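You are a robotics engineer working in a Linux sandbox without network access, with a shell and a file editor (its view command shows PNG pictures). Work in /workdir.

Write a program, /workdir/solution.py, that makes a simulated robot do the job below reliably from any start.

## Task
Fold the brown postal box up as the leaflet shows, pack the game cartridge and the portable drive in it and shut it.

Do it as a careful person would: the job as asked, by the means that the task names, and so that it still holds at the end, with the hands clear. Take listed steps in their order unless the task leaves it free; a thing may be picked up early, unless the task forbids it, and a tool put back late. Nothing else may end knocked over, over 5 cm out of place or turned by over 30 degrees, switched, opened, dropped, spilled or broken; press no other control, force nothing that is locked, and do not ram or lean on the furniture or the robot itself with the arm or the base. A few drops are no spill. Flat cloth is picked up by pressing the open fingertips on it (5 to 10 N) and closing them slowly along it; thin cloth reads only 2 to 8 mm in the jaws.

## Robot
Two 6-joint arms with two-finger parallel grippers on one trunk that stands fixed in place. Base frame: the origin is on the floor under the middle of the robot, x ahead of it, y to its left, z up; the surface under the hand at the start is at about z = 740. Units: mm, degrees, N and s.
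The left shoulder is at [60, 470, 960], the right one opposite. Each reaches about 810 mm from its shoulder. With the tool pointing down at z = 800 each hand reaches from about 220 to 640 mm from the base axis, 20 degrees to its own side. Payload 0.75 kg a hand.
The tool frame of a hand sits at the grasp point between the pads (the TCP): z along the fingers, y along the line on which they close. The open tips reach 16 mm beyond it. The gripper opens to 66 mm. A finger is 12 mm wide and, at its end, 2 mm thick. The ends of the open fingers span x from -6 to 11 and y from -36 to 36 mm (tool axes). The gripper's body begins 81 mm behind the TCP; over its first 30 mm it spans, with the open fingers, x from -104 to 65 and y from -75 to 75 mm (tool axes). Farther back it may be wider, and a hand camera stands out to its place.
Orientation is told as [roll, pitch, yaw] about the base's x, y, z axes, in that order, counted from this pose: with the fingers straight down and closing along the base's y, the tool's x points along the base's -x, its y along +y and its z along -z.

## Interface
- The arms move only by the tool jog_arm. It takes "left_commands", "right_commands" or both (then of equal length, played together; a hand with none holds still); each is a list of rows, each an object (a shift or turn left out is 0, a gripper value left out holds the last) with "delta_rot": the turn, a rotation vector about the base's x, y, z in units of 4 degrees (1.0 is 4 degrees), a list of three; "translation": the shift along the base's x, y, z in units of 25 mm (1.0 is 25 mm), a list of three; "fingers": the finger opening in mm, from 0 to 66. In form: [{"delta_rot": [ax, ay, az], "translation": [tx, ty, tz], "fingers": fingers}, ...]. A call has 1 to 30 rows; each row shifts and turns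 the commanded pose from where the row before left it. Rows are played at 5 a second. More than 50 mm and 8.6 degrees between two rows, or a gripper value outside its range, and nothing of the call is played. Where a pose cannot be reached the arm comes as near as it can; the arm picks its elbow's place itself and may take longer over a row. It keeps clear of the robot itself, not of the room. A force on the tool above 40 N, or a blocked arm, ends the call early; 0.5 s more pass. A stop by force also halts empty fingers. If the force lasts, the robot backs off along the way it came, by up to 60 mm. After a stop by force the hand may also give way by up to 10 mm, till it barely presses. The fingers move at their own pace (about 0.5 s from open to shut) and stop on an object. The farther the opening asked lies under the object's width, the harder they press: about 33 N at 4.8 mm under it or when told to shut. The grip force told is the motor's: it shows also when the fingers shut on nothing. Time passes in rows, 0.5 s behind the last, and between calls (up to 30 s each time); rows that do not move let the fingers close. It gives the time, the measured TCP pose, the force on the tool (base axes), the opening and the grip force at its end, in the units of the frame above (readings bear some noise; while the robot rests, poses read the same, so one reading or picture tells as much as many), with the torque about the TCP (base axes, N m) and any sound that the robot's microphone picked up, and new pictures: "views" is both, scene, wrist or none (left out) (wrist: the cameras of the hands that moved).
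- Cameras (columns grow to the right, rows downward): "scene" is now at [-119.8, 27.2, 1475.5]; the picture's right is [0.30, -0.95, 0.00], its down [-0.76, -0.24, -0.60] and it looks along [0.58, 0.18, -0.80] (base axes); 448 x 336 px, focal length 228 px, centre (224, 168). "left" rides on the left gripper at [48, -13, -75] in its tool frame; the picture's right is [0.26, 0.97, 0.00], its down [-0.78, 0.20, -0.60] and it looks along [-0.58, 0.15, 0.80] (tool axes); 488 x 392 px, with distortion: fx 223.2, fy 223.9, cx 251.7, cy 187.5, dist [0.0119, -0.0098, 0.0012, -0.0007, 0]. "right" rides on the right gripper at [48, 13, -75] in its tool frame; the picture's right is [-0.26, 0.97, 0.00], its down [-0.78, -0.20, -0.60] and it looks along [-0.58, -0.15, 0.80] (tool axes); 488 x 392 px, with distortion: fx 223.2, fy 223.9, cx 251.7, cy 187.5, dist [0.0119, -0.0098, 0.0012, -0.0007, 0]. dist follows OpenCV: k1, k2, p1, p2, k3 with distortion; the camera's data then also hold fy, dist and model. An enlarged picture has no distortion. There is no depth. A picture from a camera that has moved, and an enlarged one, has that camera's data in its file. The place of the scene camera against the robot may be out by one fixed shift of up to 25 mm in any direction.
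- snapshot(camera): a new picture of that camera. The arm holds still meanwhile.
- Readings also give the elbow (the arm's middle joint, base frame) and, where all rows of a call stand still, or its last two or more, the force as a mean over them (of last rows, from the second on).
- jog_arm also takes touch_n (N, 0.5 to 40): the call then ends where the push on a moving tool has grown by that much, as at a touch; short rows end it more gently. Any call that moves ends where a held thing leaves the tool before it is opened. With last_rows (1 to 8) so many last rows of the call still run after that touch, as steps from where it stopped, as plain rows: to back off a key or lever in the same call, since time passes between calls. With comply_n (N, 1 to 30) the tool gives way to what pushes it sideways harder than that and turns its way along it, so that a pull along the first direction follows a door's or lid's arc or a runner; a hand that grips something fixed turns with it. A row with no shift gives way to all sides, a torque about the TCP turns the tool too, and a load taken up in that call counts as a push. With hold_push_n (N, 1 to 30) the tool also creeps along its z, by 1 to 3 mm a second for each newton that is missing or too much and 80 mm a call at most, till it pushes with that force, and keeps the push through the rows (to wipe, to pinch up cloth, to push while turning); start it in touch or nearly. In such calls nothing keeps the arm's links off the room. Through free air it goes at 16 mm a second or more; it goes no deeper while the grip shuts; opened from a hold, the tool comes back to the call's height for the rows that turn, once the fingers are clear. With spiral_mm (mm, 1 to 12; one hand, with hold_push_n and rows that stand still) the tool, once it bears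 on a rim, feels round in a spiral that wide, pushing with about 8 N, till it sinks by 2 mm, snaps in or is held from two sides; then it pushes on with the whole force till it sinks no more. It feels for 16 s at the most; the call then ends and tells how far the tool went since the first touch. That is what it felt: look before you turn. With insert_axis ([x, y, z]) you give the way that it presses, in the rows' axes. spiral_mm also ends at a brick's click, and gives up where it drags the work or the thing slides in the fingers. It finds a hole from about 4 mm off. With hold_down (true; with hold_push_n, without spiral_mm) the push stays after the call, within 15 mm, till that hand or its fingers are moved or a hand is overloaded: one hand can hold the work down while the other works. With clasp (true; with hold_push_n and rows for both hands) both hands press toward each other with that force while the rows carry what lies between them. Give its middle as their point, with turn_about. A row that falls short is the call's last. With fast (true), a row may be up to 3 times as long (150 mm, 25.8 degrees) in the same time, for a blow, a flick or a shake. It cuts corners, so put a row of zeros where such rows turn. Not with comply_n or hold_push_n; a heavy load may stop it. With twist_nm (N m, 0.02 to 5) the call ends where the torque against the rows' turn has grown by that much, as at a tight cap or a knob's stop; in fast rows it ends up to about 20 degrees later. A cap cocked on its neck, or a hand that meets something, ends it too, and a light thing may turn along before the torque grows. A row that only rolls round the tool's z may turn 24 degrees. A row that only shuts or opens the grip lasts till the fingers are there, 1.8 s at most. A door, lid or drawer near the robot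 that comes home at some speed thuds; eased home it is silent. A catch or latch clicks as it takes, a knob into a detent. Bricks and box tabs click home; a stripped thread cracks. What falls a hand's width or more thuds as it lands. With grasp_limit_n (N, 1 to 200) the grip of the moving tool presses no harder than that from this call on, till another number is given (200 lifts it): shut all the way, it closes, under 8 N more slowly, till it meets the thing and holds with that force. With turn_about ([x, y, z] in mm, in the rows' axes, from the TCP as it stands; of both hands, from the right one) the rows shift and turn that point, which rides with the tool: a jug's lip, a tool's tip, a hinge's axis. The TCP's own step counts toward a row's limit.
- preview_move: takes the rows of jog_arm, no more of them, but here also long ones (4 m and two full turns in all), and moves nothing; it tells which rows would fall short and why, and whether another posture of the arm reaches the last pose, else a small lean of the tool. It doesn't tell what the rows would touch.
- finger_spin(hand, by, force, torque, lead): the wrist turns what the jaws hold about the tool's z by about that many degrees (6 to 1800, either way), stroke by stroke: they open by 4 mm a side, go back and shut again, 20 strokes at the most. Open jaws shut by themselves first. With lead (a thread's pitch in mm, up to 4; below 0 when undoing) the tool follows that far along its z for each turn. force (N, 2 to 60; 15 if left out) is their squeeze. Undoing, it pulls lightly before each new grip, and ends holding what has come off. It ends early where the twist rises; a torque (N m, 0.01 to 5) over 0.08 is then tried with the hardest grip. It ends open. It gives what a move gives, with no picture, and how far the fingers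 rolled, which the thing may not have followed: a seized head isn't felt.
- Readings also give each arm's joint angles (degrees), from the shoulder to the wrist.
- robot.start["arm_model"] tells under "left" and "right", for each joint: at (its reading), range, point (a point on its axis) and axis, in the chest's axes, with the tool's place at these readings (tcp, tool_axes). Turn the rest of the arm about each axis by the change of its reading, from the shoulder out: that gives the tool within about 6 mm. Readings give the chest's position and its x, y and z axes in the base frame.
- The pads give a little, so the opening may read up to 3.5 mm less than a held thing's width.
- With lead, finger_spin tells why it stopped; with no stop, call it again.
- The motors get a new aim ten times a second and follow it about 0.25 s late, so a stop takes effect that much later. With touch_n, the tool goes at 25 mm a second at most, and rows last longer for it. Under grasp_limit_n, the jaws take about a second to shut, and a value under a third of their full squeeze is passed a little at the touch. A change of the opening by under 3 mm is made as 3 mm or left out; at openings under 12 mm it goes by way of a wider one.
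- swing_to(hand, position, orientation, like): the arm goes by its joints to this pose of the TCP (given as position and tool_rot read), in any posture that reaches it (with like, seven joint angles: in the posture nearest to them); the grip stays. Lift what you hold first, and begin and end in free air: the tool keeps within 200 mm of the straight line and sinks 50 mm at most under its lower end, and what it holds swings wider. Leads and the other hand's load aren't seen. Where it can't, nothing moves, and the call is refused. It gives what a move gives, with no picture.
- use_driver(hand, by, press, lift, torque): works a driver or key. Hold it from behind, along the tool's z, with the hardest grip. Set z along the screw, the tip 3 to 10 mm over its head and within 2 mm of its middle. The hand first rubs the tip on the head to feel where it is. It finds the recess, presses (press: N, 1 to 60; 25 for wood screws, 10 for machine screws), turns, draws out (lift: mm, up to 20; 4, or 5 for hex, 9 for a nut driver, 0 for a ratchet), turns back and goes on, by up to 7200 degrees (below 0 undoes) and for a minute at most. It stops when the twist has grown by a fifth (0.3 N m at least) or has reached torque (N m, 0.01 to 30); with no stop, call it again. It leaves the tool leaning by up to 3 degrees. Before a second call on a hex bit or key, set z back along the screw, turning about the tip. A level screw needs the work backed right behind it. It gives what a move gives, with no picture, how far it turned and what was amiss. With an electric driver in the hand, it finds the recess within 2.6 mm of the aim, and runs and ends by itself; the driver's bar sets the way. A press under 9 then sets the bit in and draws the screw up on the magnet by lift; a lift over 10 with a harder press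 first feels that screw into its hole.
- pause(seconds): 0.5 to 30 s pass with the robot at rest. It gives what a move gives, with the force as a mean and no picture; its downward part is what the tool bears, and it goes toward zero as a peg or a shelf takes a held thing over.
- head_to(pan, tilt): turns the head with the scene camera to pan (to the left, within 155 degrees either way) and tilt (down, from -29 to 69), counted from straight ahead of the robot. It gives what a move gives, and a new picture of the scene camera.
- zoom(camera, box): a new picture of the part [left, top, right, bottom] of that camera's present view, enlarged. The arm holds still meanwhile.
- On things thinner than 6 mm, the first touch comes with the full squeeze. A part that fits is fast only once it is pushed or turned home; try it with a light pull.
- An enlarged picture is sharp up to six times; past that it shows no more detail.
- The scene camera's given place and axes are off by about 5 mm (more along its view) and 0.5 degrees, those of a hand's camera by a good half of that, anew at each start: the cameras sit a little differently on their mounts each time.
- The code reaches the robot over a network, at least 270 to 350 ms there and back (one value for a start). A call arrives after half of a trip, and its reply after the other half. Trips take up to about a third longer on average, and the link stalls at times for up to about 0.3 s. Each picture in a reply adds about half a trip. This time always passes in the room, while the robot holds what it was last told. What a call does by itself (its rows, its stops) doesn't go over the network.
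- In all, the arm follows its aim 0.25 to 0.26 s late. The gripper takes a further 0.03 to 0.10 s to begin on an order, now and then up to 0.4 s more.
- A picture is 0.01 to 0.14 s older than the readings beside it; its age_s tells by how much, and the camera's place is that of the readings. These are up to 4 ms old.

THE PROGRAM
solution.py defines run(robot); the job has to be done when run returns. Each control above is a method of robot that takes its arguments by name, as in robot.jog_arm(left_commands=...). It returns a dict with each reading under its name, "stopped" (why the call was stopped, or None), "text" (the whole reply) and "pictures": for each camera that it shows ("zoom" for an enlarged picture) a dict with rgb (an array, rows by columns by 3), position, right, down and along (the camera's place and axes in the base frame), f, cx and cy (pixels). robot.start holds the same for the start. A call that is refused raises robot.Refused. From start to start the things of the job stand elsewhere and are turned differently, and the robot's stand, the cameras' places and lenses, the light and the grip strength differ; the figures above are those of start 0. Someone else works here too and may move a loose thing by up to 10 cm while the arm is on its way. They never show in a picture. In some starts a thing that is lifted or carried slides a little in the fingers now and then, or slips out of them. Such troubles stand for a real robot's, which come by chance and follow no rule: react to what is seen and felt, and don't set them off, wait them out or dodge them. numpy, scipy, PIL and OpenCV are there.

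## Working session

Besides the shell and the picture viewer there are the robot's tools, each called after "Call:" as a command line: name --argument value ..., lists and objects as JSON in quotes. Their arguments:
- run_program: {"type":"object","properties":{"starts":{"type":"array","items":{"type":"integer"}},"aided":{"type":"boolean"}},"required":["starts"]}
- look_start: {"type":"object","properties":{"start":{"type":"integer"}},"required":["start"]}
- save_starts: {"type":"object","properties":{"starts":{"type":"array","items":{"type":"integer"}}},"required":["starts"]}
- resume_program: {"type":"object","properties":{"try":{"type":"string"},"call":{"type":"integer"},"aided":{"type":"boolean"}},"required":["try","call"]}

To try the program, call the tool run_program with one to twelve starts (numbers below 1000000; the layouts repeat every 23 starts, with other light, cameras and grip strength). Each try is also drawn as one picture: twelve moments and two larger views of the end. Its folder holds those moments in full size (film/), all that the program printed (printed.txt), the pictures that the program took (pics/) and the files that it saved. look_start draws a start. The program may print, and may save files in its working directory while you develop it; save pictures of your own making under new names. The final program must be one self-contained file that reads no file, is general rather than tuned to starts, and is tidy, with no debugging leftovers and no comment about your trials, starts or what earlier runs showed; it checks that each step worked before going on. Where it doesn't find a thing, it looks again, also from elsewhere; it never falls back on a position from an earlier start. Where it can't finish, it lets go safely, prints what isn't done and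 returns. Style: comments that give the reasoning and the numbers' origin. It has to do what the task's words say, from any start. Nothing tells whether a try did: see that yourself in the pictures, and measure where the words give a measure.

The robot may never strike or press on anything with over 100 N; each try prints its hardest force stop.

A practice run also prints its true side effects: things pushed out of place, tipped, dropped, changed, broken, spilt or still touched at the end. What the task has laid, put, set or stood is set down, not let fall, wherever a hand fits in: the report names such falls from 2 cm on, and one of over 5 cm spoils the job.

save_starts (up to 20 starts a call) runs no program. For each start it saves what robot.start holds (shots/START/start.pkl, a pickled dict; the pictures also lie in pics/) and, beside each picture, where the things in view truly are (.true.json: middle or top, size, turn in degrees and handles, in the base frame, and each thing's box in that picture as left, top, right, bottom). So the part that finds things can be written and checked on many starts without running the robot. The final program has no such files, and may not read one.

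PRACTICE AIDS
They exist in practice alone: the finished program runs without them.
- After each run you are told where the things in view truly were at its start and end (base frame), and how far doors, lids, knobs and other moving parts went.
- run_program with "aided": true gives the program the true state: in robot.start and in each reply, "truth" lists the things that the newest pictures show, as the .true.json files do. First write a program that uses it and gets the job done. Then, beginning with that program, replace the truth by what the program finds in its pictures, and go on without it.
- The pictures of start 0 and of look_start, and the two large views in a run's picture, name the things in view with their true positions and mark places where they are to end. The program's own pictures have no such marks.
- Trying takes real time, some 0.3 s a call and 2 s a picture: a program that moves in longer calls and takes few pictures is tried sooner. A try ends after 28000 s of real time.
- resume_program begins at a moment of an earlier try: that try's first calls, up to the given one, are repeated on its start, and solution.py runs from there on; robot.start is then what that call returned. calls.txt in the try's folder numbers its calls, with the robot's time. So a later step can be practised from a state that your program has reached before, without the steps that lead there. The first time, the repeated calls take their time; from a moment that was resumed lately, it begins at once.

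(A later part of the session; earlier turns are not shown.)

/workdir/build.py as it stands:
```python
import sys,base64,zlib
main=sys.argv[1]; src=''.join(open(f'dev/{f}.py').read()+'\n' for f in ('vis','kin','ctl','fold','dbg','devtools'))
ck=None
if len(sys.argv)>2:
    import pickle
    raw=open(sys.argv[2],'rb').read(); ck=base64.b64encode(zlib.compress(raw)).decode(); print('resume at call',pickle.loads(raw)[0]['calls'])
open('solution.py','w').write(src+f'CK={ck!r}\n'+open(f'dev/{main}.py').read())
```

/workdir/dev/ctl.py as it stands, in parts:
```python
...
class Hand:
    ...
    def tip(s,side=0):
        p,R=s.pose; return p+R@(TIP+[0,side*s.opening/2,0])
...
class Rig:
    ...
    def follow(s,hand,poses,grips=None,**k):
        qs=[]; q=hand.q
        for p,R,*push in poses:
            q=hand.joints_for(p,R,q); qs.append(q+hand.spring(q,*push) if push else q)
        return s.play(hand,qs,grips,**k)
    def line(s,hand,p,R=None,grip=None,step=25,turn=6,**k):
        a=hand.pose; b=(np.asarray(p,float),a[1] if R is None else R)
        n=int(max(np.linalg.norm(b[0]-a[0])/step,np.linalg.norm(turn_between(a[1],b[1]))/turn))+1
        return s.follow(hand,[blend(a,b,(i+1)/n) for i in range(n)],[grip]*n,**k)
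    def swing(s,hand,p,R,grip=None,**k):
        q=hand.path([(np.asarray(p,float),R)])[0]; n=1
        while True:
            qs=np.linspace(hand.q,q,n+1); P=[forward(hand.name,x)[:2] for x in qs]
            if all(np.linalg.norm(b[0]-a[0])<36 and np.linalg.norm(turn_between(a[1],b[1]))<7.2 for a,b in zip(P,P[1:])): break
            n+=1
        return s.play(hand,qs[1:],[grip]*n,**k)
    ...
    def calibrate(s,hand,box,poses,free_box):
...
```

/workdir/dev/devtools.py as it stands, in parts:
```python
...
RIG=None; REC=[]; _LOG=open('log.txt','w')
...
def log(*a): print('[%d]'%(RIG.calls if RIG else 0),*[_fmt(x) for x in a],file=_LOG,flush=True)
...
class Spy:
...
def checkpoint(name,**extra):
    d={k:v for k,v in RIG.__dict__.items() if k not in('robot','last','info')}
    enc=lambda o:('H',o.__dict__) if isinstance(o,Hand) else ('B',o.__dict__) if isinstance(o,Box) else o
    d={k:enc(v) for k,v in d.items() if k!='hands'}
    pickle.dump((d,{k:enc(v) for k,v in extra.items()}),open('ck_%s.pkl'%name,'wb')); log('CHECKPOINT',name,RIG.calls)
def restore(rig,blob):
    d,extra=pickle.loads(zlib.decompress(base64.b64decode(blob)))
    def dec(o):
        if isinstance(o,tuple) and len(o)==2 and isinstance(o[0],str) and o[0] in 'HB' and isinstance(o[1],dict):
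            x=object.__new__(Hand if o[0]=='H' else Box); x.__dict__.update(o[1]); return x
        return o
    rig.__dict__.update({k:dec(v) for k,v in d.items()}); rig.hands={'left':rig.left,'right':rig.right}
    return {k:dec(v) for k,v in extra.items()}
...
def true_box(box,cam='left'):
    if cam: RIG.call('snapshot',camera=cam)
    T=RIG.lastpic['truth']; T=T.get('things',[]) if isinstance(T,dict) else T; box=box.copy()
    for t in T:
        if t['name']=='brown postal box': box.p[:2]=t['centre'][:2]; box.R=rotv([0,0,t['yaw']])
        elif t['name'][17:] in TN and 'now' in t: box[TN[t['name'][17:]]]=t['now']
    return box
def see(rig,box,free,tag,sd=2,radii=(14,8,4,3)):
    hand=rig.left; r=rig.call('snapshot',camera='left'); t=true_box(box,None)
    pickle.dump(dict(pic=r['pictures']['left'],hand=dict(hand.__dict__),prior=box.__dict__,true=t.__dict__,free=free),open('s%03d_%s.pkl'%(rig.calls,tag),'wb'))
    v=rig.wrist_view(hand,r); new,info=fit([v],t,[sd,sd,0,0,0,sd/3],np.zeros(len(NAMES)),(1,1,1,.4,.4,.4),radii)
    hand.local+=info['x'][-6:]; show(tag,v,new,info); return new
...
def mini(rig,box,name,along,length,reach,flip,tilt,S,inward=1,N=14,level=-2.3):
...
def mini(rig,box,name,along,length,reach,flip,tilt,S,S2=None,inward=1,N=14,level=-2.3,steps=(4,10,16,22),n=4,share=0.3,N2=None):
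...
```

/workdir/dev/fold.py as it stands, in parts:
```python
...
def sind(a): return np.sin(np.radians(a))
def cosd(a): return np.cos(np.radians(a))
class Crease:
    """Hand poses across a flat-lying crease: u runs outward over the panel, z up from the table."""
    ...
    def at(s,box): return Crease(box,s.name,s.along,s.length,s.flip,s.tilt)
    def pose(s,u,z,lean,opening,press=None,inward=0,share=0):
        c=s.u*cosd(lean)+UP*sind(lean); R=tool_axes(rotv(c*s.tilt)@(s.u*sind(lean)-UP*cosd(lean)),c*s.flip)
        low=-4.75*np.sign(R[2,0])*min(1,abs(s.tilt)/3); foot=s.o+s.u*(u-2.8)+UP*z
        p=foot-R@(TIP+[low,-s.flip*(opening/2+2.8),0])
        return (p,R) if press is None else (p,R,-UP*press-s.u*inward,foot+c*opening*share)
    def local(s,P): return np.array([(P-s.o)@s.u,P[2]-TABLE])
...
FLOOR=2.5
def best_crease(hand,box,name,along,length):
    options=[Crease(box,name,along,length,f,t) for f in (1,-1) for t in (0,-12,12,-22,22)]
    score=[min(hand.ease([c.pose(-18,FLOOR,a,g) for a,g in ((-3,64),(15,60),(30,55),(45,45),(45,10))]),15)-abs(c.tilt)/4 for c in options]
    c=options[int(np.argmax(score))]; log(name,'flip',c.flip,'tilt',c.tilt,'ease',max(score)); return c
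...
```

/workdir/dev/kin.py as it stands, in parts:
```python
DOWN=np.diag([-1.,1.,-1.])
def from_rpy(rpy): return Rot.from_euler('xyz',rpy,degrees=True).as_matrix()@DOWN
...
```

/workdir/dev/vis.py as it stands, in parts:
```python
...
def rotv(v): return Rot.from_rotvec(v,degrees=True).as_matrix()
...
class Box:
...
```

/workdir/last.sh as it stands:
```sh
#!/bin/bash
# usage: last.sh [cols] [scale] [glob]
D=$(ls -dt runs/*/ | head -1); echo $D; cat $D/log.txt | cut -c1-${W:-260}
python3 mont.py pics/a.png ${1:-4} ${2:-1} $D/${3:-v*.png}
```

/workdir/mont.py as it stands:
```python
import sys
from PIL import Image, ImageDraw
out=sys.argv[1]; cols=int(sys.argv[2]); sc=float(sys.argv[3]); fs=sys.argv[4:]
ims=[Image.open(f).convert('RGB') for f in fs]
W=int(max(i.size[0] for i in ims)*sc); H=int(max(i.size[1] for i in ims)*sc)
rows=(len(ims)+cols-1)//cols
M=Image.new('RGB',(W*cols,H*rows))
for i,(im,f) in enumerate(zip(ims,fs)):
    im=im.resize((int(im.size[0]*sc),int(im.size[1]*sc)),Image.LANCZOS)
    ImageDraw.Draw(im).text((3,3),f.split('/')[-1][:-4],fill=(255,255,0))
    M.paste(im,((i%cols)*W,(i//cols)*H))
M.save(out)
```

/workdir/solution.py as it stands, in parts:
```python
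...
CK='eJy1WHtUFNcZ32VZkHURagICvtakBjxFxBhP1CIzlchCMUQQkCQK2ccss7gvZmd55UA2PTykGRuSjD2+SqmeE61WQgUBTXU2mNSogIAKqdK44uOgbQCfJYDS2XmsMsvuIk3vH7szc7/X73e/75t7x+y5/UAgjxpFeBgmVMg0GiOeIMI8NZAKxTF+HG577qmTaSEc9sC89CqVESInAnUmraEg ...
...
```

```bash
cd /workdir && ./last.sh 4 1 | cut -c1-250
```

```text
runs/039_start20/
[14] see above 161 1.00 [403.1 298.3] 0.2 | T (403,299,741,0,t0) 
[20] side+ -2.40 A -14.7,1.6 B 51.2,-0.9 | S7 A -14.8,1.4 B 48.3,-1.3 g63.1 403,299 | S10 A -14.7,1.4 B 48.2,-1.3 g62.9 403,299 | S13 A -14.6,1.4 B 48.2,-1.3 g62.9 403,299
[22] see above 154 1.00 [395.4 299.5] -0.0 | T (395,300,742,0,t0) 
[28] side+ -1.70 A -13.7,1.7 B 52.2,0.9 | S6 A -13.7,1.9 B 48.2,0.7 g61.9 395,300 | S10 A -13.7,1.7 B 48.2,0.4 g61.9 395,300 | S12 A -13.8,1.7 B 48.0,0.4 g61.8 395,300
[30] see above 150 1.00 [389.7 300.8] -0.5 | T (389,301,742,-1,t0) 
[36] side+ -1.00 A -14.6,1.7 B 51.3,1.5 | S6 A -14.6,1.8 B 47.7,1.3 g62.3 389,301 | S10 A -14.5,1.8 B 47.6,1.3 g62.1 389,301 | S13 A -14.4,1.8 B 47.5,1.3 g61.9 389,301
[38] see above 153 1.00 [382.8 301.8] -0.9 | T (383,302,741,-1,t0) 
[44] side+ -0.30 A -13.5,2.3 B 52.4,2.6 | S6 A -13.3,2.1 B 48.3,2.1 g61.6 383,302 | S10 A -13.4,2.1 B 48.0,2.0 g61.4 383,302 | S12 A -13.4,2.1 B 48.0,2.0 g61.4 383,302
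[48] see above 207 0.99 [375.8 302.7] -1.3 | T (376,302,741,-1,t0) 
[54] side- -2.40 A -15.7,2.7 B 49.7,0.1 | S6 A -14.9,2.8 B 48.5,0.3 g63.5 375,303 | S10 A -14.9,2.7 B 48.4,0.2 g63.3 375,303 | S13 A -14.9,2.7 B 48.4,0.2 g63.3 375,303
[56] see above 206 0.99 [379.3 303.7] -1.1 | T (380,303,742,-1,t0) 
[62] side- -1.70 A -15.3,2.8 B 50.6,1.1 | S6 A -14.8,2.8 B 48.0,0.9 g62.9 379,304 | S11 A -14.8,2.7 B 47.9,0.9 g62.7 379,304 | S12 A -14.6,2.7 B 47.8,0.9 g62.5 379,304
[64] see above 205 0.99 [383.  305.2] -1.1 | T (383,305,742,-1,t0) 
[70] side- -1.00 A -16.7,2.7 B 49.2,1.5 | S6 A -16.2,2.6 B 48.2,1.7 g64.4 383,305 | S11 A -16.1,2.7 B 48.1,1.6 g64.2 383,305 | S12 A -16.0,2.6 B 48.0,1.6 g64.0 383,305
[72] see above 204 0.99 [385.7 305.6] -1.1 | T (386,305,742,-1,t0) 
[78] side- -0.30 A -15.5,3.1 B 50.4,3.0 | S6 A -14.6,2.9 B 48.9,2.9 g63.5 384,306 | S10 A -14.4,2.8 B 48.9,2.9 g63.3 384,306 | S13 A -14.4,2.8 B 48.9,2.9 g63.3 384,306
```

```bash
cd /workdir && cat >> dev/devtools.py <<'EOF'
def begin(robot):
    global RIG
    robot=Spy(robot); RIG=rig=Rig(robot); rig.lastpic={'truth':robot.start.get('truth')}
    if CK: return rig,restore(rig,CK)
    box=true_box(Box(0,0,0),None)
    rig.swing(rig.right,[350,-300,1050],DOWN); o=np.r_[box.p[:2]-[403,299],0]*0.7
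    rig.calibrate(rig.left,box,[(np.array(p)+o,from_rpy(r)) for p,r in (([400,300,900],[0,0,0]),([360,330,860],[0,0,-90]),([330,300,820],[0,25,80]),([480,300,820],[20,-15,80]))],False)
    checkpoint('cal',box=box); return rig,dict(box=box)
EOF
cat > dev/p1.py <<'EOF'
def run(robot):
    rig,ex=begin(robot); box=ex['box']; L=rig.left; st=(4,10,16,22,30)
    for name,along,length,reach in (('side+',0,48.1,12.5),('side-',0,48.1,12.5),('wing+',185,39.6,21),('wing-',185,39.6,21),('flap',0,39.2,21),('inner',0,44.3,16)):
        rig.line(L,L.pose[0]*[1,1,0]+[0,0,850]); c=best_crease(L,box,name,along,length)
        try: box=mini(rig,box,name,along,length,reach,c.flip,c.tilt,8,None,steps=st)
        except Halted as e: log(e)
EOF
python3 build.py p1
```

```text
(no output)
```

Call:
run_program --starts '[0,21,13]' --aided true

```text
start 0: the program ran to its end; ended at 144 s after 81 calls; force stops 0; side effects: none; picture: runs/040_start0/film.png
truly, at the start (base frame, mm): brown postal box middle [408.0, 292.0, 741.0], turned -29.0 degrees; game cartridge middle [351.0, 13.0, 748.0], turned 175.0 degrees; brown postal box inside top [409.0, 293.0, 743.0], turned -29.0 degrees; portable drive middle [458.0, 53.0, 748.0], turned 136.0 degrees; new stick module middle [439.0, -820.0, 775.0], turned -89.0 degrees; gamepad faceplate middle [445.0, -840.0, 776.0], turned -90.0 degrees; brown postal box back wall middle [451.0, 369.0, 741.0], turned to -0.0 degrees (shut 90.0, open 0.0); brown postal box left side middle [311.0, 345.0, 741.0], turned to -0.0 degrees (shut 90.0, open 0.0); modular gamepad shell middle [428.0, -840.0, 761.0], turned -90.0 degrees; brown postal box left back ear middle [353.0, 422.0, 741.0], turned to 0.0 degrees (shut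 90.0, open 0.0); right stick module middle [439.0, -860.0, 775.0], turned -91.0 degrees; brown postal box front wall middle [366.0, 214.0, 741.0], turned to -0.0 degrees (shut 90.0, open 0.0); brown postal box lid middle [490.0, 442.0, 741.0], turned to -0.0 degrees (shut 90.0, open 0.0); brown postal box right side middle [505.0, 239.0, 741.0], turned to -0.0 degrees (shut 90.0, open 0.0); brown postal box right back ear middle [547.0, 316.0, 741.0], turned to 0.0 degrees (shut 90.0, open 0.0); brown postal box left lid wing middle [404.0, 492.0, 741.0], turned to 0.0 degrees (shut 90.0, open 0.0)
truly, at the end (base frame, mm): brown postal box middle [423.0, 291.0, 742.0], turned -30.0 degrees; game cartridge middle [351.0, 13.0, 748.0], turned 175.0 degrees; brown postal box inside top [424.0, 292.0, 743.0], turned -30.0 degrees; portable drive middle [458.0, 53.0, 748.0], turned 136.0 degrees; brown postal box inner wall middle [353.0, 167.0, 743.0], turned to -1.5 degrees (shut 90.0, open 0.0); brown postal box wall top middle [366.0, 190.0, 742.0], turned to 2.9 degrees (shut 90.0, open 0.0); brown postal box front wall middle [380.0, 214.0, 742.0], turned to 0.1 degrees (shut 90.0, open 0.0); brown postal box right front ear middle [475.0, 158.0, 742.0], turned to 0.1 degrees (shut 90.0, open 0.0); brown postal box left front ear middle [283.0, 267.0, 746.0], turned to 0.3 degrees (shut 90.0, open 0.0); brown postal box right side middle [520.0, 236.0, 742.0], turned to 0.1 degrees (shut 90.0, open 0.0); brown postal box left side middle [328.0, 345.0, 746.0], turned to 10.9 degrees (shut 90.0, open 0.0); brown postal box back wall middle [467.0, 367.0, 742.0], turned to -0.0 degrees (shut 90.0, open 0.0); brown postal box right back ear middle [563.0, 312.0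, 742.0], turned to 0.2 degrees (shut 90.0, open 0.0); brown postal box left back ear middle [371.0, 421.0, 746.0], turned to 0.3 degrees (shut 90.0, open 0.0); video plug middle [430.0, -102.0, 745.0], turned -90.0 degrees; brown postal box lid middle [508.0, 439.0, 742.0], turned to -0.0 degrees (shut 90.0, open 0.0)
truly, parts that move: brown postal box back wall turns from 90 (shut) to 0 (open) degrees: -0 at the start, -0.1 to 0.2 on the way, -0 at the end; brown postal box left side turns from 90 (shut) to 0 (open) degrees: -0 at the start, -0 to 41.7 on the way, 10.9 at the end; brown postal box left back ear turns from 90 (shut) to 0 (open) degrees: 0 at the start, 0 to 0.3 on the way, 0.3 at the end; brown postal box front wall turns from 90 (shut) to 0 (open) degrees: -0 at the start, -0.1 to 0.4 on the way, 0.1 at the end; brown postal box lid turns from 90 (shut) to 0 (open) degrees: -0 at the start, -0.1 to 0.1 on the way, -0 at the end; brown postal box right side turns from 90 (shut) to 0 (open) degrees: -0 at the start, -0 to 8.2 on the way, 0.1 at the end; brown postal box right back ear turns from 90 (shut) to 0 (open) degrees: 0 at the start, 0 to 0.2 on the way, 0.2 at the end; brown postal box left lid wing turns from 90 (shut) to 0 (open) degrees: 0 at the start, 0 to 48.2 on the way, 11.8 at the end

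start 21: the program ran to its end; ended at 123 s after 69 calls; force stops 0; side effects: none; picture: runs/040_start21/film.png
truly, at the start (base frame, mm): brown postal box middle [425.0, 278.0, 741.0], turned -80.0 degrees; game cartridge middle [392.0, 24.0, 748.0], turned 74.0 degrees; brown postal box inside top [427.0, 279.0, 743.0], turned -80.0 degrees; portable drive middle [517.0, 81.0, 748.0], turned 142.0 degrees; new stick module middle [440.0, -820.0, 775.0], turned -89.0 degrees; gamepad faceplate middle [445.0, -840.0, 776.0], turned -90.0 degrees; modular gamepad shell middle [429.0, -840.0, 761.0], turned -90.0 degrees; right stick module middle [439.0, -860.0, 775.0], turned -91.0 degrees; brown postal box left side middle [407.0, 388.0, 741.0], turned to -0.0 degrees (shut 90.0, open 0.0); brown postal box left front ear middle [318.0, 372.0, 741.0], turned to -0.0 degrees (shut 90.0, open 0.0); brown postal box left back ear middle [493.0, 402.0, 741.0], turned to 0.0 degrees (shut 90.0, open 0.0); brown postal box front wall middle [338.0, 264.0, 741.0], turned to -0.0 degrees (shut 90.0, open 0.0); network plug middle [435.0, -291.0, 746.0], turned -90.0 degrees; brown postal box wall top middle [311.0, 259.0, 741.0], turned to -0.0 degrees (shut 90.0, open 0.0); brown postal box inner wall middle [285.0, 255.0, 741.0], turned to 0.0 degrees (shut 90.0, open 0.0); brown postal box back wall middle [512.0, 293.0, 741.0], turned to -0.0 degrees (shut 90.0, open 0.0)
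truly, at the end (base frame, mm): brown postal box middle [431.0, 273.0, 742.0], turned -81.0 degrees; game cartridge middle [392.0, 24.0, 748.0], turned 74.0 degrees; brown postal box inside top [433.0, 273.0, 743.0], turned -81.0 degrees; portable drive middle [517.0, 81.0, 748.0], turned 142.0 degrees; brown postal box inner wall middle [290.0, 250.0, 744.0], turned to 0.7 degrees (shut 90.0, open 0.0); brown postal box wall top middle [317.0, 254.0, 742.0], turned to 5.4 degrees (shut 90.0, open 0.0); brown postal box front wall middle [344.0, 259.0, 742.0], turned to -0.5 degrees (shut 90.0, open 0.0); brown postal box right front ear middle [360.0, 149.0, 743.0], turned to 0.0 degrees (shut 90.0, open 0.0); brown postal box left front ear middle [325.0, 367.0, 746.0], turned to -0.0 degrees (shut 90.0, open 0.0); brown postal box right side middle [448.0, 163.0, 742.0], turned to 1.9 degrees (shut 90.0, open 0.0); brown postal box left side middle [413.0, 382.0, 746.0], turned to 10.7 degrees (shut 90.0, open 0.0); brown postal box back wall middle [518.0, 287.0, 742.0], turned to 0.1 degrees (shut 90.0, open 0.0); brown postal box right back ear middle [535.0, 178.0, 742.0], turned to 0.1 degrees (shut 90.0, open 0.0); brown postal box lid middle [600.0, 300.0, 741.0], turned to 0.0 degrees (shut 90.0, open 0.0); network lead middle [312.0, -263.0, 743.0]; network plug middle [435.0, -291.0, 746.0], turned -90.0 degrees
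truly, parts that move: brown postal box left side turns from 90 (shut) to 0 (open) degrees: -0 at the start, -0 to 39 on the way, 10.7 at the end; brown postal box left front ear turns from 90 (shut) to 0 (open) degrees: -0 at the start, -0 to -0 on the way, -0 at the end; brown postal box left back ear turns from 90 (shut) to 0 (open) degrees: 0 at the start, 0 to 0.1 on the way, 0.1 at the end; brown postal box front wall turns from 90 (shut) to 0 (open) degrees: -0 at the start, -0.5 to 0.1 on the way, -0.5 at the end; brown postal box wall top turns from 90 (shut) to 0 (open) degrees: -0 at the start, -0 to 22.4 on the way, 5.4 at the end; brown postal box inner wall turns from 90 (shut) to 0 (open) degrees: 0 at the start, -1.9 to 15.5 on the way, 0.7 at the end; brown postal box back wall turns from 90 (shut) to 0 (open) degrees: -0 at the start, -0.1 to 0.1 on the way, 0.1 at the end; brown postal box right side turns from 90 (shut) to 0 (open) degrees: -0 at the start, -0 to 14.9 on the way, 1.9 at the end

start 13: the program ran to its end; ended at 146 s after 81 calls; force stops 0; side effects: none; picture: runs/040_start13/film.png
truly, at the start (base frame, mm): brown postal box middle [458.0, 323.0, 741.0], turned 7.0 degrees; game cartridge middle [312.0, 24.0, 748.0], turned 101.0 degrees; brown postal box inside top [458.0, 325.0, 743.0], turned 7.0 degrees; portable drive middle [453.0, 4.0, 748.0], turned -144.0 degrees; video lead middle [310.0, -130.0, 743.0]; brown postal box left back ear middle [338.0, 397.0, 741.0], turned to 0.0 degrees (shut 90.0, open 0.0); brown postal box left side middle [348.0, 310.0, 741.0], turned to -0.0 degrees (shut 90.0, open 0.0); video plug middle [430.0, -102.0, 745.0], turned -90.0 degrees; brown postal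 box back wall middle [447.0, 411.0, 741.0], turned to -0.0 degrees (shut 90.0, open 0.0); brown postal box left lid wing middle [338.0, 484.0, 741.0], turned to 0.0 degrees (shut 90.0, open 0.0); brown postal box left front ear middle [359.0, 220.0, 741.0], turned to -0.0 degrees (shut 90.0, open 0.0); brown postal box lid middle [437.0, 493.0, 741.0], turned to -0.0 degrees (shut 90.0, open 0.0); video plug middle [430.0, -158.0, 745.0], turned -90.0 degrees; brown postal box front wall middle [469.0, 236.0, 741.0], turned to -0.0 degrees (shut 90.0, open 0.0); brown postal box inner wall middle [476.0, 182.0, 741.0], turned to 0.0 degrees (shut 90.0, open 0.0); brown postal box wall top middle [472.0, 208.0, 741.0], turned to -0.0 degrees (shut 90.0, open 0.0)
truly, at the end (base frame, mm): brown postal box middle [465.0, 329.0, 742.0], turned 5.0 degrees; game cartridge middle [312.0, 24.0, 748.0], turned 101.0 degrees; brown postal box inside top [465.0, 330.0, 743.0], turned 5.0 degrees; portable drive middle [453.0, 4.0, 748.0], turned -144.0 degrees; brown postal box inner wall middle [478.0, 187.0, 743.0], turned to -1.5 degrees (shut 90.0, open 0.0); brown postal box wall top middle [476.0, 213.0, 742.0], turned to 4.7 degrees (shut 90.0, open 0.0); brown postal box front wall middle [473.0, 241.0, 742.0], turned to -0.3 degrees (shut 90.0, open 0.0); brown postal box right front ear middle [583.0, 249.0, 742.0], turned to 0.1 degrees (shut 90.0, open 0.0); brown postal box left front ear middle [364.0, 229.0, 746.0], turned to 0.1 degrees (shut 90.0, open 0.0); brown postal box right side middle [575.0, 339.0, 742.0], turned to 0.2 degrees (shut 90.0, open 0.0); brown postal box left side middle [355.0, 319.0, 746.0], turned to 10.8 degrees (shut 90.0, open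 0.0); brown postal box back wall middle [457.0, 416.0, 742.0], turned to 0.1 degrees (shut 90.0, open 0.0); brown postal box right back ear middle [567.0, 426.0, 742.0], turned to 0.0 degrees (shut 90.0, open 0.0); brown postal box left back ear middle [348.0, 406.0, 746.0], turned to 0.2 degrees (shut 90.0, open 0.0); leaflet middle [788.0, 195.0, 873.0], turned -90.0 degrees; video plug middle [430.0, -102.0, 745.0], turned -90.0 degrees
truly, parts that move: brown postal box left back ear turns from 90 (shut) to 0 (open) degrees: 0 at the start, 0 to 0.2 on the way, 0.2 at the end; brown postal box left side turns from 90 (shut) to 0 (open) degrees: -0 at the start, -0 to 40.6 on the way, 10.8 at the end; brown postal box back wall turns from 90 (shut) to 0 (open) degrees: -0 at the start, -0.1 to 0.1 on the way, 0.1 at the end; brown postal box left lid wing turns from 90 (shut) to 0 (open) degrees: 0 at the start, 0 to 48.7 on the way, 12.7 at the end; brown postal box left front ear turns from 90 (shut) to 0 (open) degrees: -0 at the start, -0 to 0.2 on the way, 0.1 at the end; brown postal box lid turns from 90 (shut) to 0 (open) degrees: -0 at the start, -0.1 to 0.1 on the way, 0 at the end; brown postal box front wall turns from 90 (shut) to 0 (open) degrees: -0 at the start, -0.3 to 0.2 on the way, -0.3 at the end; brown postal box inner wall turns from 90 (shut) to 0 (open) degrees: 0 at the start, -3.2 to 14.5 on the way, -1.5 at the end
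```

```bash
cd /workdir && for d in $(ls -dt runs/*/ | head -3); do echo $d; grep -v "see above\|^\[[0-9]*\] cal\| ease " $d/log.txt | cut -c1-220; done
```

```text
runs/040_start13/
[9] CHECKPOINT cal 9
[18] MINI side+ lv -2.30 fl 1 tilt 12 S 8 None in 1 N 14 None A -13.3 B [-11.2   2.9  49.5   0.6] g [60.8 60.8 49.3] Fu [ 5.  8. 14.  4.] Fz [20. 17.  9. 10.] sq [6.8 6.7 0.1] lost
[31] MINI side- lv -2.30 fl -1 tilt 0 S 8 None in 1 N 14 None A -14.0 B [-12.8   2.8  49.4   0.1] g [62.3 61.9 61.2 60.5 59.8 58.3] Fu [-7.  0.  7. 10. 11. 11. 13.] Fz [11. 12. 14. 17. 16. 20. 23.] sq [6.9 6.6 6.8 6.5 6.
[42] MINI wing+ lv -2.30 fl 1 tilt 22 S 8 None in 1 N 14 None A -21.4 B [-20.8   3.4  39.6   1.6] g [60.5 59.8 50. ] Fu [ 2.  6. 12.  7.] Fz [19. 20. 10. 12.] sq [6.6 6.3 0.1] lost
[55] MINI wing- lv -2.30 fl 1 tilt -22 S 8 None in 1 N 14 None A -21.2 B [-19.5   3.9  43.8   1.4] g [63.4 60.5 59.8 58.7 57.2 55.1] Fu [ 0.  1. 10. 11. 12. 13. 14.] Fz [15. 22. 18. 20. 22. 24. 27.] sq [6.5 6.5 6.1 6.8 6
[66] MINI flap lv -2.30 fl 1 tilt 0 S 8 None in 1 N 14 None A -20.1 B [-20.1   1.9  39.3  -0.3] g [59.4 59.  48.2] Fu [1. 1. 3. 2.] Fz [15. 18.  7.  8.] sq [6.8 6.6 0.1] lost
[79] MINI inner lv -2.30 fl -1 tilt 0 S 8 None in 1 N 14 None A -18.6 B [-18.4   3.3  44.1   1.2] g [62.6 62.3 61.9 61.2 60.5 57.2] Fu [0. 1. 2. 4. 9. 9. 8.] Fz [22. 20. 10. 10. 10. 11. 10.] sq [6.4 6.9 6.3 6.3 6.5 5.7] 
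runs/040_start0/
[9] CHECKPOINT cal 9
[18] MINI side+ lv -2.30 fl -1 tilt -22 S 8 None in 1 N 14 None A -14.7 B [-14.    3.8  48.6   2. ] g [62.7 62.4 50.6] Fu [ 2.  8. 12.  3.] Fz [21. 20. 12. 13.] sq [7.4 5.8 0.3] lost
[31] MINI side- lv -2.30 fl 1 tilt -22 S 8 None in 1 N 14 None A -14.5 B [-11.5   4.8  50.9   2.5] g [62.4 61.8 61.1 60.5 59.5 57.9] Fu [-3.  3. 13. 12. 13. 13. 15.] Fz [17. 23. 23. 21. 24. 27. 29.] sq [5.5 8.3 7.  9.2 6
[42] MINI wing+ lv -2.30 fl -1 tilt -12 S 8 None in 1 N 14 None A -20.6 B [-20.5   2.6  41.3   0.3] g [61.8 61.1 49.6] Fu [ 7.  8. 10. -3.] Fz [21. 21. 13. 12.] sq [9.2 7.5 0.1] lost
[55] MINI wing- lv -2.30 fl 1 tilt 0 S 8 None in 1 N 14 None A -21.6 B [-20.7   2.3  41.1  -0.1] g [61.8 61.1 60.5 59.5 57.9 55.7] Fu [-0.  0.  7.  9. 10.  9. 12.] Fz [13. 14. 16. 16. 19. 18. 22.] sq [9.4 7.7 5.3 7.1 7.5
[67] MINI flap lv -2.30 fl 1 tilt 0 S 8 None in 1 N 14 None A -21.3 B [-21.2   1.6  39.5  -0.8] g [60.8 60.5 59.8 48.3] Fu [ 4.  6. 10.  9.  7.] Fz [16. 15.  6.  8.  7.] sq [9.3 7.5 5.8 0. ] lost
[80] MINI inner lv -2.30 fl -1 tilt 0 S 8 None in 1 N 14 None A -17.1 B [-17.5   3.   43.6   0.7] g [61.1 60.8 60.2 59.8 58.9 48. ] Fu [-1.  1.  4.  3.  5.  5.  5.] Fz [20. 20.  8. 10. 12. 18. 15.] sq [9.  8.4 6.5 5.4 7.
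runs/040_start21/
[9] CHECKPOINT cal 9
[19] MINI side+ lv -2.30 fl -1 tilt 0 S 8 None in 1 N 14 None A -13.3 B [-13.4   2.6  47.4   0.2] g [60.9 60.5 59.8 50. ] Fu [4. 2. 8. 9. 7.] Fz [20. 20. 10.  8.  8.] sq [8.7 7.4 6.1 0.1] lost
[32] MINI side- lv -2.30 fl 1 tilt 0 S 8 None in 1 N 14 None A -14.0 B [-12.5   3.   48.6   0.6] g [61.2 61.2 60.5 59.8 59.1 57.7] Fu [-3.  0.  6.  7.  8. 10. 10.] Fz [18. 16. 18. 18. 20. 19. 20.] sq [9.2 8.4 7.1 8.9 6.7
[42] MINI wing+ lv -2.30 fl -1 tilt 22 S 8 None in 1 N 14 None A -21.3 B [-21.2   4.6  32.6   4.7] g [53.9 48.6] Fu [11.  3.  6.] Fz [16. 18. 12.] sq [4.7 0. ] lost
[53] MINI wing- lv -2.30 fl -1 tilt -22 S 8 None in 1 N 14 None A -20.9 B [-19.4   4.4  40.8   2.5] g [60.2 59.5 59.1 48.6] Fu [-3.  2.  3.  7.  5.] Fz [13. 15. 16. 17. 16.] sq [6.5 9.5 7.6 0. ] lost
[55] MINI flap 1 0 out of reach
[67] MINI inner lv -2.30 fl -1 tilt 0 S 8 None in 1 N 14 None A -17.7 B [-15.6   3.6  45.5   0.9] g [61.2 60.5 60.2 59.8 59.1 58.4] Fu [-3.  2.  8. 10. 10. 11. 13.] Fz [14. 16. 19. 20. 18. 20. 24.] sq [8.9 8.3 6.2 4.6 8.
```

```bash
cd /workdir && cat > dev/p1.py <<'EOF'
def run(robot):
    rig,ex=begin(robot); box=ex['box']; u0=ex['u0']; L=rig.left; name='side+'; length=48.1; N=14
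    c=Crease(box,name,0,48.1,1,12); span=length-u0
    short=lambda a:span-np.sqrt(length**2-(u0*sind(a))**2)+u0*cosd(a)+2*a/45
    for a in [-1,1,3,5,6,7]+list(np.arange(7.2,12,0.2)):
        r=rig.follow(L,[c.pose(u0,FLOOR,a,span-short(a),N,1,np.interp(a,[-2.5,-1],[0.3,0]))],[span-18],learn=False,views='wrist')
        A,B=L.tip(-1),L.tip(1); th=true_box(box,None)[name]
        log('%.1f'%a,'A',np.r_[c.local(A),(A-c.o)@c.a].round(2).tolist(),'B',np.r_[c.local(B),(B-c.o)@c.a].round(2).tolist(),'th %.1f slip %.2f'%(th,c.local(B)[1]-48.1*sind(th)),L.opening,L.squeeze,L.force,L.q.round(2).tolist())
        if L.opening<span-14: print(r['text']); break
EOF
python3 build.py p1 runs/032_start20/ck_closed.pkl
```

```text
resume at call 49
```

Call:
resume_program --try "032_start20" --call 49 --aided true

```text
start 20: the program ran to its end; ended at 123 s after 11 calls; force stops 0; side effects: parcel is still touched; picture: runs/041_start20/film.png
truly, at the start (base frame, mm): brown postal box middle [403.0, 299.0, 741.0], turned 0.0 degrees; game cartridge middle [425.0, 71.0, 748.0], turned 82.0 degrees; brown postal box inside top [403.0, 301.0, 743.0], turned 0.0 degrees; portable drive middle [379.0, -37.0, 748.0], turned 175.0 degrees; video lead middle [310.0, -130.0, 743.0]; brown postal box inner wall middle [402.0, 156.0, 741.0], turned to 0.0 degrees (shut 90.0, open 0.0); brown postal box back wall middle [403.0, 387.0, 741.0], turned to -0.0 degrees (shut 90.0, open 0.0); brown postal box left front ear middle [292.0, 209.0, 741.0], turned to -0.0 degrees (shut 90.0, open 0.0); brown postal box lid middle [404.0, 470.0, 741.0], turned to -0.0 degrees (shut 90.0, open 0.0); brown postal box left back ear middle [293.0, 387.0, 741.0],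 turned to 0.0 degrees (shut 90.0, open 0.0); brown postal box left lid wing middle [304.0, 473.0, 741.0], turned to 0.0 degrees (shut 90.0, open 0.0); brown postal box wall top middle [402.0, 183.0, 741.0], turned to -0.0 degrees (shut 90.0, open 0.0); video plug middle [430.0, -102.0, 745.0], turned -90.0 degrees; brown postal box front wall middle [403.0, 211.0, 741.0], turned to -0.0 degrees (shut 90.0, open 0.0); brown postal box left side middle [292.0, 299.0, 741.0], turned to -0.0 degrees (shut 90.0, open 0.0); brown postal box lid flap middle [404.0, 549.0, 741.0], turned to 0.0 degrees (shut 90.0, open 0.0)
truly, at the end (base frame, mm): brown postal box middle [418.0, 298.0, 741.0], turned -1.0 degrees; game cartridge middle [425.0, 71.0, 748.0], turned 82.0 degrees; brown postal box inside top [418.0, 300.0, 743.0], turned -1.0 degrees; portable drive middle [379.0, -37.0, 748.0], turned 175.0 degrees; brown postal box right side middle [528.0, 296.0, 741.0], turned to 0.1 degrees (shut 90.0, open 0.0); brown postal box right front ear middle [527.0, 207.0, 742.0], turned to 0.1 degrees (shut 90.0, open 0.0); brown postal box right back ear middle [530.0, 384.0, 741.0], turned to 0.1 degrees (shut 90.0, open 0.0); brown postal box front wall middle [416.0, 210.0, 742.0], turned to 0.1 degrees (shut 90.0, open 0.0); brown postal box back wall middle [419.0, 387.0, 741.0], turned to 0.1 degrees (shut 90.0, open 0.0); brown postal box wall top middle [416.0, 183.0, 742.0], turned to 0.0 degrees (shut 90.0, open 0.0); brown postal box inner wall middle [415.0, 156.0, 742.0], turned to 0.0 degrees (shut 90.0, open 0.0); brown postal box right lid wing middle [520.0, 471.0, 742.0], turned to 0.0 degrees (shut 90.0, open 0.0); brown postal box left side middle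 [328.0, 300.0, 765.0], turned to 83.0 degrees (shut 90.0, open 0.0); brown postal box lid middle [421.0, 470.0, 742.0], turned to -0.1 degrees (shut 90.0, open 0.0); brown postal box left front ear middle [326.0, 210.0, 765.0], turned to -1.1 degrees (shut 90.0, open 0.0); brown postal box left back ear middle [329.0, 388.0, 765.0], turned to -1.1 degrees (shut 90.0, open 0.0)
truly, parts that move: brown postal box inner wall turns from 90 (shut) to 0 (open) degrees: 0 at the start, 0 to 0 on the way, 0 at the end; brown postal box back wall turns from 90 (shut) to 0 (open) degrees: -0 at the start, -0 to 0.1 on the way, 0.1 at the end; brown postal box left front ear turns from 90 (shut) to 0 (open) degrees: -0 at the start, -1.1 to -0 on the way, -1.1 at the end; brown postal box lid turns from 90 (shut) to 0 (open) degrees: -0 at the start, -0.1 to -0 on the way, -0.1 at the end; brown postal box left back ear turns from 90 (shut) to 0 (open) degrees: 0 at the start, -1.1 to 0 on the way, -1.1 at the end; brown postal box left lid wing turns from 90 (shut) to 0 (open) degrees: 0 at the start, 0 to 0 on the way, 0 at the end; brown postal box wall top turns from 90 (shut) to 0 (open) degrees: -0 at the start, -0 to -0 on the way, 0 at the end; brown postal box front wall turns from 90 (shut) to 0 (open) degrees: -0 at the start, -0 to 0.1 on the way, 0.1 at the end
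time: 122.4
left_position: [509.1, 288.7, 761.2]
left_tool_rot: [9.1, 7.9, -86.6]
left_ft_force: [-0.8, 1.8, 22.2]
left_ft_torque: [0.07, 0.58, -0.15]
left_gripper_width: 44.3
left_gripper_force: 1.4
left_joint angles: [26.7, 40.4, 0.0, 89.7, -15.7, 47.0, -50.1]
left_elbow: [274.0, 361.8, 1149.9]
right_position: [350.4, -299.3, 1066.4]
right_tool_rot: [1.4, -0.8, -0.1]
right_ft_force: [0.6, -0.1, -0.2]
right_ft_torque: [-0.01, 0.02, 0.03]
right_gripper_width: 65.9
right_gripper_force: 0.1
right_joint angles: [29.9, -5.2, 0.0, 94.8, 0.8, 89.0, 30.0]
right_elbow: [88.0, -454.1, 1264.0]
left joints allow a turn about the tool's z of: [120.0, -220.0]
chest position: [-0.5, 0.1, 960.0]
chest axes: [[1.0, 0.0, 0.0005], [0.0, 1.0, 0.0002], [-0.0005, -0.0002, 1.0]]
head pan, tilt: [23.7, 51.8]
```

```bash
cd /workdir && D=$(ls -dt runs/*/ | head -1); cut -c1-200 $D/log.txt; cut -c1-300 $D/printed.txt | head -30
```

```text
[50] -1.0 A [-11.63, 3.2, -3.31] B [48.96, 2.32, -4.09] th 2.0 slip 0.64 60.60 7.90 [ 9.3 -0.9 17.8] [-24.78, 45.65, 79.38, 9.65, 57.61, 59.4]
[51] 1.0 A [-11.84, 3.14, -3.71] B [48.75, 3.89, -4.63] th 4.0 slip 0.54 60.60 8.20 [10.1 -2.2 17.3] [-25.0, 44.66, 81.22, 10.58, 55.5, 58.16]
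[52] 3.0 A [-11.79, 3.41, -3.48] B [48.53, 6.45, -4.46] th 6.9 slip 0.67 60.40 7.20 [ 9.4 -0.8 17.7] [-25.5, 43.45, 83.45, 12.25, 52.9, 56.11]
[53] 5.0 A [-12.05, 3.21, -3.58] B [48.13, 8.25, -4.65] th 9.3 slip 0.47 60.40 7.40 [11.4 -1.9 15.7] [-25.8, 42.35, 85.6, 13.57, 50.34, 54.39]
[54] 6.0 A [-12.03, 3.5, -3.13] B [48.06, 9.44, -4.36] th 10.3 slip 0.84 60.40 6.90 [10.9 -0.8 17.9] [-25.98, 41.88, 86.44, 14.18, 49.32, 53.48]
[55] 7.0 A [-12.04, 3.47, -3.39] B [47.73, 10.52, -4.72] th 11.7 slip 0.77 60.20 7.00 [11.1 -1.8 16.8] [-26.12, 41.26, 87.65, 14.99, 47.87, 52.4]
[56] 7.2 A [-12.48, 3.24, -3.12] B [47.27, 10.46, -4.48] th 11.9 slip 0.54 60.20 7.30 [ 9.9 -1.  17.7] [-26.18, 41.14, 87.94, 15.09, 47.56, 52.19]
[57] 7.4 A [-12.45, 3.25, -3.23] B [47.3, 10.51, -4.61] th 11.9 slip 0.59 60.20 7.20 [11.2 -1.4 17.1] [-26.18, 41.14, 87.95, 15.14, 47.55, 52.13]
[58] 7.6 A [-12.2, 3.39, -3.06] B [47.5, 11.0, -4.49] th 12.2 slip 0.83 60.20 6.50 [10.  -1.6 16.3] [-26.19, 40.95, 88.27, 15.29, 47.09, 51.88]
[59] 7.8 A [-12.7, 3.35, -3.18] B [47.0, 11.01, -4.65] th 12.4 slip 0.68 60.20 7.30 [ 8.6 -0.9 16.1] [-26.19, 40.84, 88.5, 15.29, 46.9, 51.81]
[60] 8.0 A [-12.28, 3.51, -3.27] B [31.66, 8.91, -5.03] th 0.1 slip 8.83 44.30 1.40 [-0.8  1.8 22.2] [-26.67, 40.34, 89.8, 15.67, 46.93, 50.13]
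time: 122.4
left_position: [509.1, 288.7, 761.2]
left_tool_rot: [9.1, 7.9, -86.6]
left_ft_force: [-0.8, 1.8, 22.2]
left_ft_torque: [0.07, 0.58, -0.15]
left_gripper_width: 44.3
left_gripper_force: 1.4
left_joint angles: [26.7, 40.4, 0.0, 89.7, -15.7, 47.0, -50.1]
left_elbow: [274.0, 361.8, 1149.9]
right_position: [350.4, -299.3, 1066.4]
right_tool_rot: [1.4, -0.8, -0.1]
right_ft_force: [0.6, -0.1, -0.2]
right_ft_torque: [-0.01, 0.02, 0.03]
right_gripper_width: 65.9
right_gripper_force: 0.1
right_joint angles: [29.9, -5.2, 0.0, 94.8, 0.8, 89.0, 30.0]
right_elbow: [88.0, -454.1, 1264.0]
left joints allow a turn about the tool's z of: [120.0, -220.0]
chest position: [-0.5, 0.1, 960.0]
chest axes: [[1.0, 0.0, 0.0005], [0.0, 1.0, 0.0002], [-0.0005, -0.0002, 1.0]]
head pan, tilt: [23.7, 51.8]
```

```bash
cd /workdir && cat > dev/p1.py <<'EOF'
def run(robot):
    rig,ex=begin(robot); box=ex['box']; L=rig.left; st=(4,10,16,22,30)
    for name,along,length,reach in (('side+',0,48.1,12.5),('side-',0,48.1,12.5),('wing+',185,39.6,21),('wing-',185,39.6,21),('flap',0,39.2,21)):
        rig.line(L,L.pose[0]*[1,1,0]+[0,0,850]); c=best_crease(L,box,name,along,length)
        try: box=mini(rig,box,name,along,length,reach,c.flip,c.tilt,8,None,steps=st)
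        except Halted as e: log(e)
EOF
python3 build.py p1
```

```text
(no output)
```

Call:
run_program --starts '[17]' --aided true

```text
start 17: the program ran to its end; ended at 113 s after 64 calls; force stops 0; side effects: none; picture: runs/042_start17/film.png
truly, at the start (base frame, mm): brown postal box middle [460.0, 299.0, 741.0], turned 63.0 degrees; game cartridge middle [328.0, -26.0, 748.0], turned -15.0 degrees; brown postal box inside top [458.0, 300.0, 743.0], turned 63.0 degrees; portable drive middle [541.0, 34.0, 748.0], turned -21.0 degrees; new stick module middle [439.0, -820.0, 775.0], turned -89.0 degrees; brown postal box back wall middle [381.0, 340.0, 741.0], turned to -0.0 degrees (shut 90.0, open 0.0); brown postal box lid middle [307.0, 378.0, 741.0], turned to -0.0 degrees (shut 90.0, open 0.0); brown postal box right back ear middle [432.0, 438.0, 741.0], turned to 0.0 degrees (shut 90.0, open 0.0); gamepad faceplate middle [445.0, -840.0, 776.0], turned -90.0 degrees; brown postal box right lid wing middle [351.0, 468.0, 741.0], turned to 0.0 degrees (shut 90.0, open 0.0); brown postal box right side middle [510.0, 398.0, 741.0], turned to -0.0 degrees (shut 90.0, open 0.0); modular gamepad shell middle [428.0, -840.0, 761.0], turned -90.0 degrees; brown postal box left back ear middle [331.0, 241.0, 741.0], turned to 0.0 degrees (shut 90.0, open 0.0); right stick module middle [439.0, -860.0, 775.0], turned -91.0 degrees; brown postal box left lid wing middle [259.0, 290.0, 741.0], turned to 0.0 degrees (shut 90.0, open 0.0); brown postal box lid flap middle [238.0, 414.0, 741.0], turned to 0.0 degrees (shut 90.0, open 0.0)
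truly, at the end (base frame, mm): brown postal box middle [466.0, 299.0, 741.0], turned 62.0 degrees; game cartridge middle [328.0, -26.0, 748.0], turned -15.0 degrees; brown postal box inside top [465.0, 300.0, 743.0], turned 62.0 degrees; portable drive middle [541.0, 34.0, 748.0], turned -21.0 degrees; brown postal box lid flap middle [246.0, 415.0, 746.0], turned to 13.1 degrees (shut 90.0, open 0.0); brown postal box lid middle [315.0, 379.0, 742.0], turned to -0.0 degrees (shut 90.0, open 0.0); brown postal box right lid wing middle [359.0, 468.0, 742.0], turned to 0.7 degrees (shut 90.0, open 0.0); brown postal box left lid wing middle [266.0, 292.0, 742.0], turned to 0.7 degrees (shut 90.0, open 0.0); brown postal box back wall middle [388.0, 340.0, 742.0], turned to 0.0 degrees (shut 90.0, open 0.0); brown postal box right back ear middle [441.0, 438.0, 742.0], turned to 0.0 degrees (shut 90.0, open 0.0); brown postal box left back ear middle [337.0, 242.0, 743.0], turned to 0.0 degrees (shut 90.0, open 0.0); brown postal box right side middle [518.0, 397.0, 742.0], turned to 1.7 degrees (shut 90.0, open 0.0); brown postal box left side middle [415.0, 201.0, 743.0], turned to 3.5 degrees (shut 90.0, open 0.0); network lead middle [312.0, -263.0, 743.0]; network plug middle [434.0, -291.0, 746.0], turned -90.0 degrees; network plug middle [434.0, -235.0, 746.0], turned -90.0 degrees
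truly, parts that move: brown postal box back wall turns from 90 (shut) to 0 (open) degrees: -0 at the start, -0.1 to 0.1 on the way, 0 at the end; brown postal box lid turns from 90 (shut) to 0 (open) degrees: -0 at the start, -0 to 0.1 on the way, -0 at the end; brown postal box right back ear turns from 90 (shut) to 0 (open) degrees: 0 at the start, 0 to 0.1 on the way, 0 at the end; brown postal box right lid wing turns from 90 (shut) to 0 (open) degrees: 0 at the start, 0 to 0.7 on the way, 0.7 at the end; brown postal box right side turns from 90 (shut) to 0 (open) degrees: -0 at the start, -0 to 14.3 on the way, 1.7 at the end; brown postal box left back ear turns from 90 (shut) to 0 (open) degrees: 0 at the start, 0 to 0.1 on the way, 0 at the end; brown postal box left lid wing turns from 90 (shut) to 0 (open) degrees: 0 at the start, 0 to 7.8 on the way, 0.7 at the end; brown postal box lid flap turns from 90 (shut) to 0 (open) degrees: 0 at the start, 0 to 48 on the way, 13.1 at the end
```

```bash
cd /workdir && for d in $(ls -dt runs/*/ | head -1); do echo $d; grep -v "see above\|^\[[0-9]*\] cal\| ease " $d/log.txt | cut -c1-260; done
```

```text
runs/042_start17/
[9] CHECKPOINT cal 9
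[19] MINI side+ lv -2.30 fl 1 tilt 0 S 8 None in 1 N 14 None A -13.8 B [-13.6   2.4  47.7   0.4] g [61.4 61.1 60.6 50.2] Fu [1. 0. 4. 5. 4.] Fz [16. 18.  9.  7.  5.] sq [9.1 7.9 7.4 0. ] lost
[30] MINI side- lv -2.30 fl -1 tilt 0 S 8 None in 1 N 14 None A -13.8 B [-13.9   2.2  46.8   0.3] g [60.8 60.6 60.3 53.3] Fu [ 1. -1.  4.  4.  4.] Fz [16. 16.  7.  6. 13.] sq [9.  7.8 6.9 0. ] lost
[39] MINI wing+ lv -2.30 fl 1 tilt 12 S 8 None in 1 N 14 None A -21.0 B [-18.3   3.3  44.    1.2] g [62.4 51. ] Fu [1. 3. 4.] Fz [20. 18.  4.] sq [4.9 0.1] lost
[49] MINI wing- lv -2.30 fl -1 tilt -12 S 8 None in 1 N 14 None A -22.6 B [-22.1   3.2  42.6   0.9] g [64.7 60.8 51.5] Fu [0. 3. 5. 3.] Fz [24. 23.  7.  1.] sq [5.3 7.3 0.1] lost
[62] MINI flap lv -2.30 fl 1 tilt 22 S 8 None in 1 N 14 None A -20.1 B [-19.    3.8  39.7   1.5] g [58.8 58.2 57.7 56.7 55.4 53.3] Fu [-3.  1.  8. 10. 10. 10. 10.] Fz [21. 22. 23. 28. 26. 29. 32.] sq [8.5 7.  5.3 7.2 8.6 7.3] HELD
```

```bash
cd /workdir && cat >> dev/devtools.py <<'EOF'
def trial(rig,box,name='side+',along=0,length=48.1,reach=12.5,flip=1,tilt=0,S=8,N=14,inward=1,yaw=0,yaw0=0,side=0,level=-2.3,top=18,step=2):
    L=rig.left; c=Crease(box,name,along,length,flip,tilt); g0=min(66,length+reach+3); u0=-reach
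    def P(u,z,a,g,f=None,i=0,sh=0,w=0):
        p,R,*push=c.pose(u,z,a,g,f,i,sh); foot=c.o+c.u*u; T=rotv([0,0,w+yaw0])
        if push: push=[push[0]+c.a*side*(w!=0 or i!=0),push[1]]
        return (foot+T@(p-foot),T@R,*push)
    rig.swing(L,*P(u0,27,level,g0),grip=g0,grasp_limit_n=200); box=see(rig,box,{name:5},'above'); c=c.at(box); t0=box[name]
    for z in (17,9): rig.line(L,*P(u0,z,level,g0),step=4)
    rig.follow(L,[P(u0,z,level,g0,f,0,0.3) for z,f in ((5,0),(FLOOR,0),(FLOOR,3),(FLOOR,7),(FLOOR,14))],learn=False)
    u0=c.local(L.tip(-c.flip))[0]; span=length-u0
    rig.follow(L,[P(u0,FLOOR,level,span,14,0,0.3)]*3,[span-8]*3,learn=False,grasp_limit_n=8); b0=c.local(L.tip(c.flip))[0]; u0=c.local(L.tip(-c.flip))[0]; span=L.opening
    rig.follow(L,[P(u0,FLOOR,level,span,(N+14)/2,0,0.3),P(u0,FLOOR,level,span,N,0,0.3)],[span-12]*2,learn=False,grasp_limit_n=S); out=[]
    for a in np.arange(0,top+1,step):
        rig.follow(L,[P(u0,FLOOR,a,span-(a/17)**2,N,inward,0,yaw)],[span-12],learn=False); lost=L.opening<span-7
        A,B=L.tip(-c.flip),L.tip(c.flip); tw=np.degrees((B-A)@c.a/L.opening); last=(out or [''])[-1]
        out.append('g%.1f tw%.1f A%.1f,%.1f F%.0f,%.0f,%.0f'%(L.opening,tw,c.local(A)[0],(A-c.o)@c.a,L.force@c.u,L.force@c.a,L.force[2]))
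        if lost: break
    log('T t0 %.0f B %.1f'%(t0,b0),'LOST' if lost else 'HELD',a,'|',out[0],'|',last,'|',out[-1])
    if not lost: rig.follow(L,[P(u0,FLOOR,x,span,N,inward) for x in np.linspace(a,level,7)[1:]],learn=False); a=level
    rig.follow(L,[P(u0,FLOOR,a,g,12) for g in np.linspace(L.opening,66,5)],np.linspace(L.opening,66,5),learn=False,grasp_limit_n=200)
    rig.follow(L,[P(u0,z,x,66) for z,x in ((6,a),(15,a*.7),(27,a*.3),(35,0))],learn=False)
    if not lost:
        rig.follow(L,[P(u0+30,z,0,30,f) for z,f in ((35,0),(20,0),(10,0),(3,0),(3,8),(3,8),(3,8),(3,8),(3,8),(3,8),(3,8),(3,8),(3,0),(10,0),(30,0))],[30]*15,learn=False)
    return box
EOF
cat > dev/p1.py <<'EOF'
def run(robot):
    rig,ex=begin(robot); box=ex['box']; L=rig.left
    rig.swing(L,[430,300,860],DOWN,grip=66)
    for kw in ({},dict(yaw=2),dict(yaw=-2),dict(N=8),dict(N=22),dict(inward=-2),dict(inward=4),dict(side=3),dict(side=-3),dict(S=12),dict(S=4),dict(yaw0=12),dict(yaw0=-12),dict(tilt=-12),dict(reach=7),{}):
        log(kw); box=trial(rig,box,**kw)
EOF
python3 build.py p1 runs/021_start20/ck_cal.pkl
```

```text
resume at call 10
```

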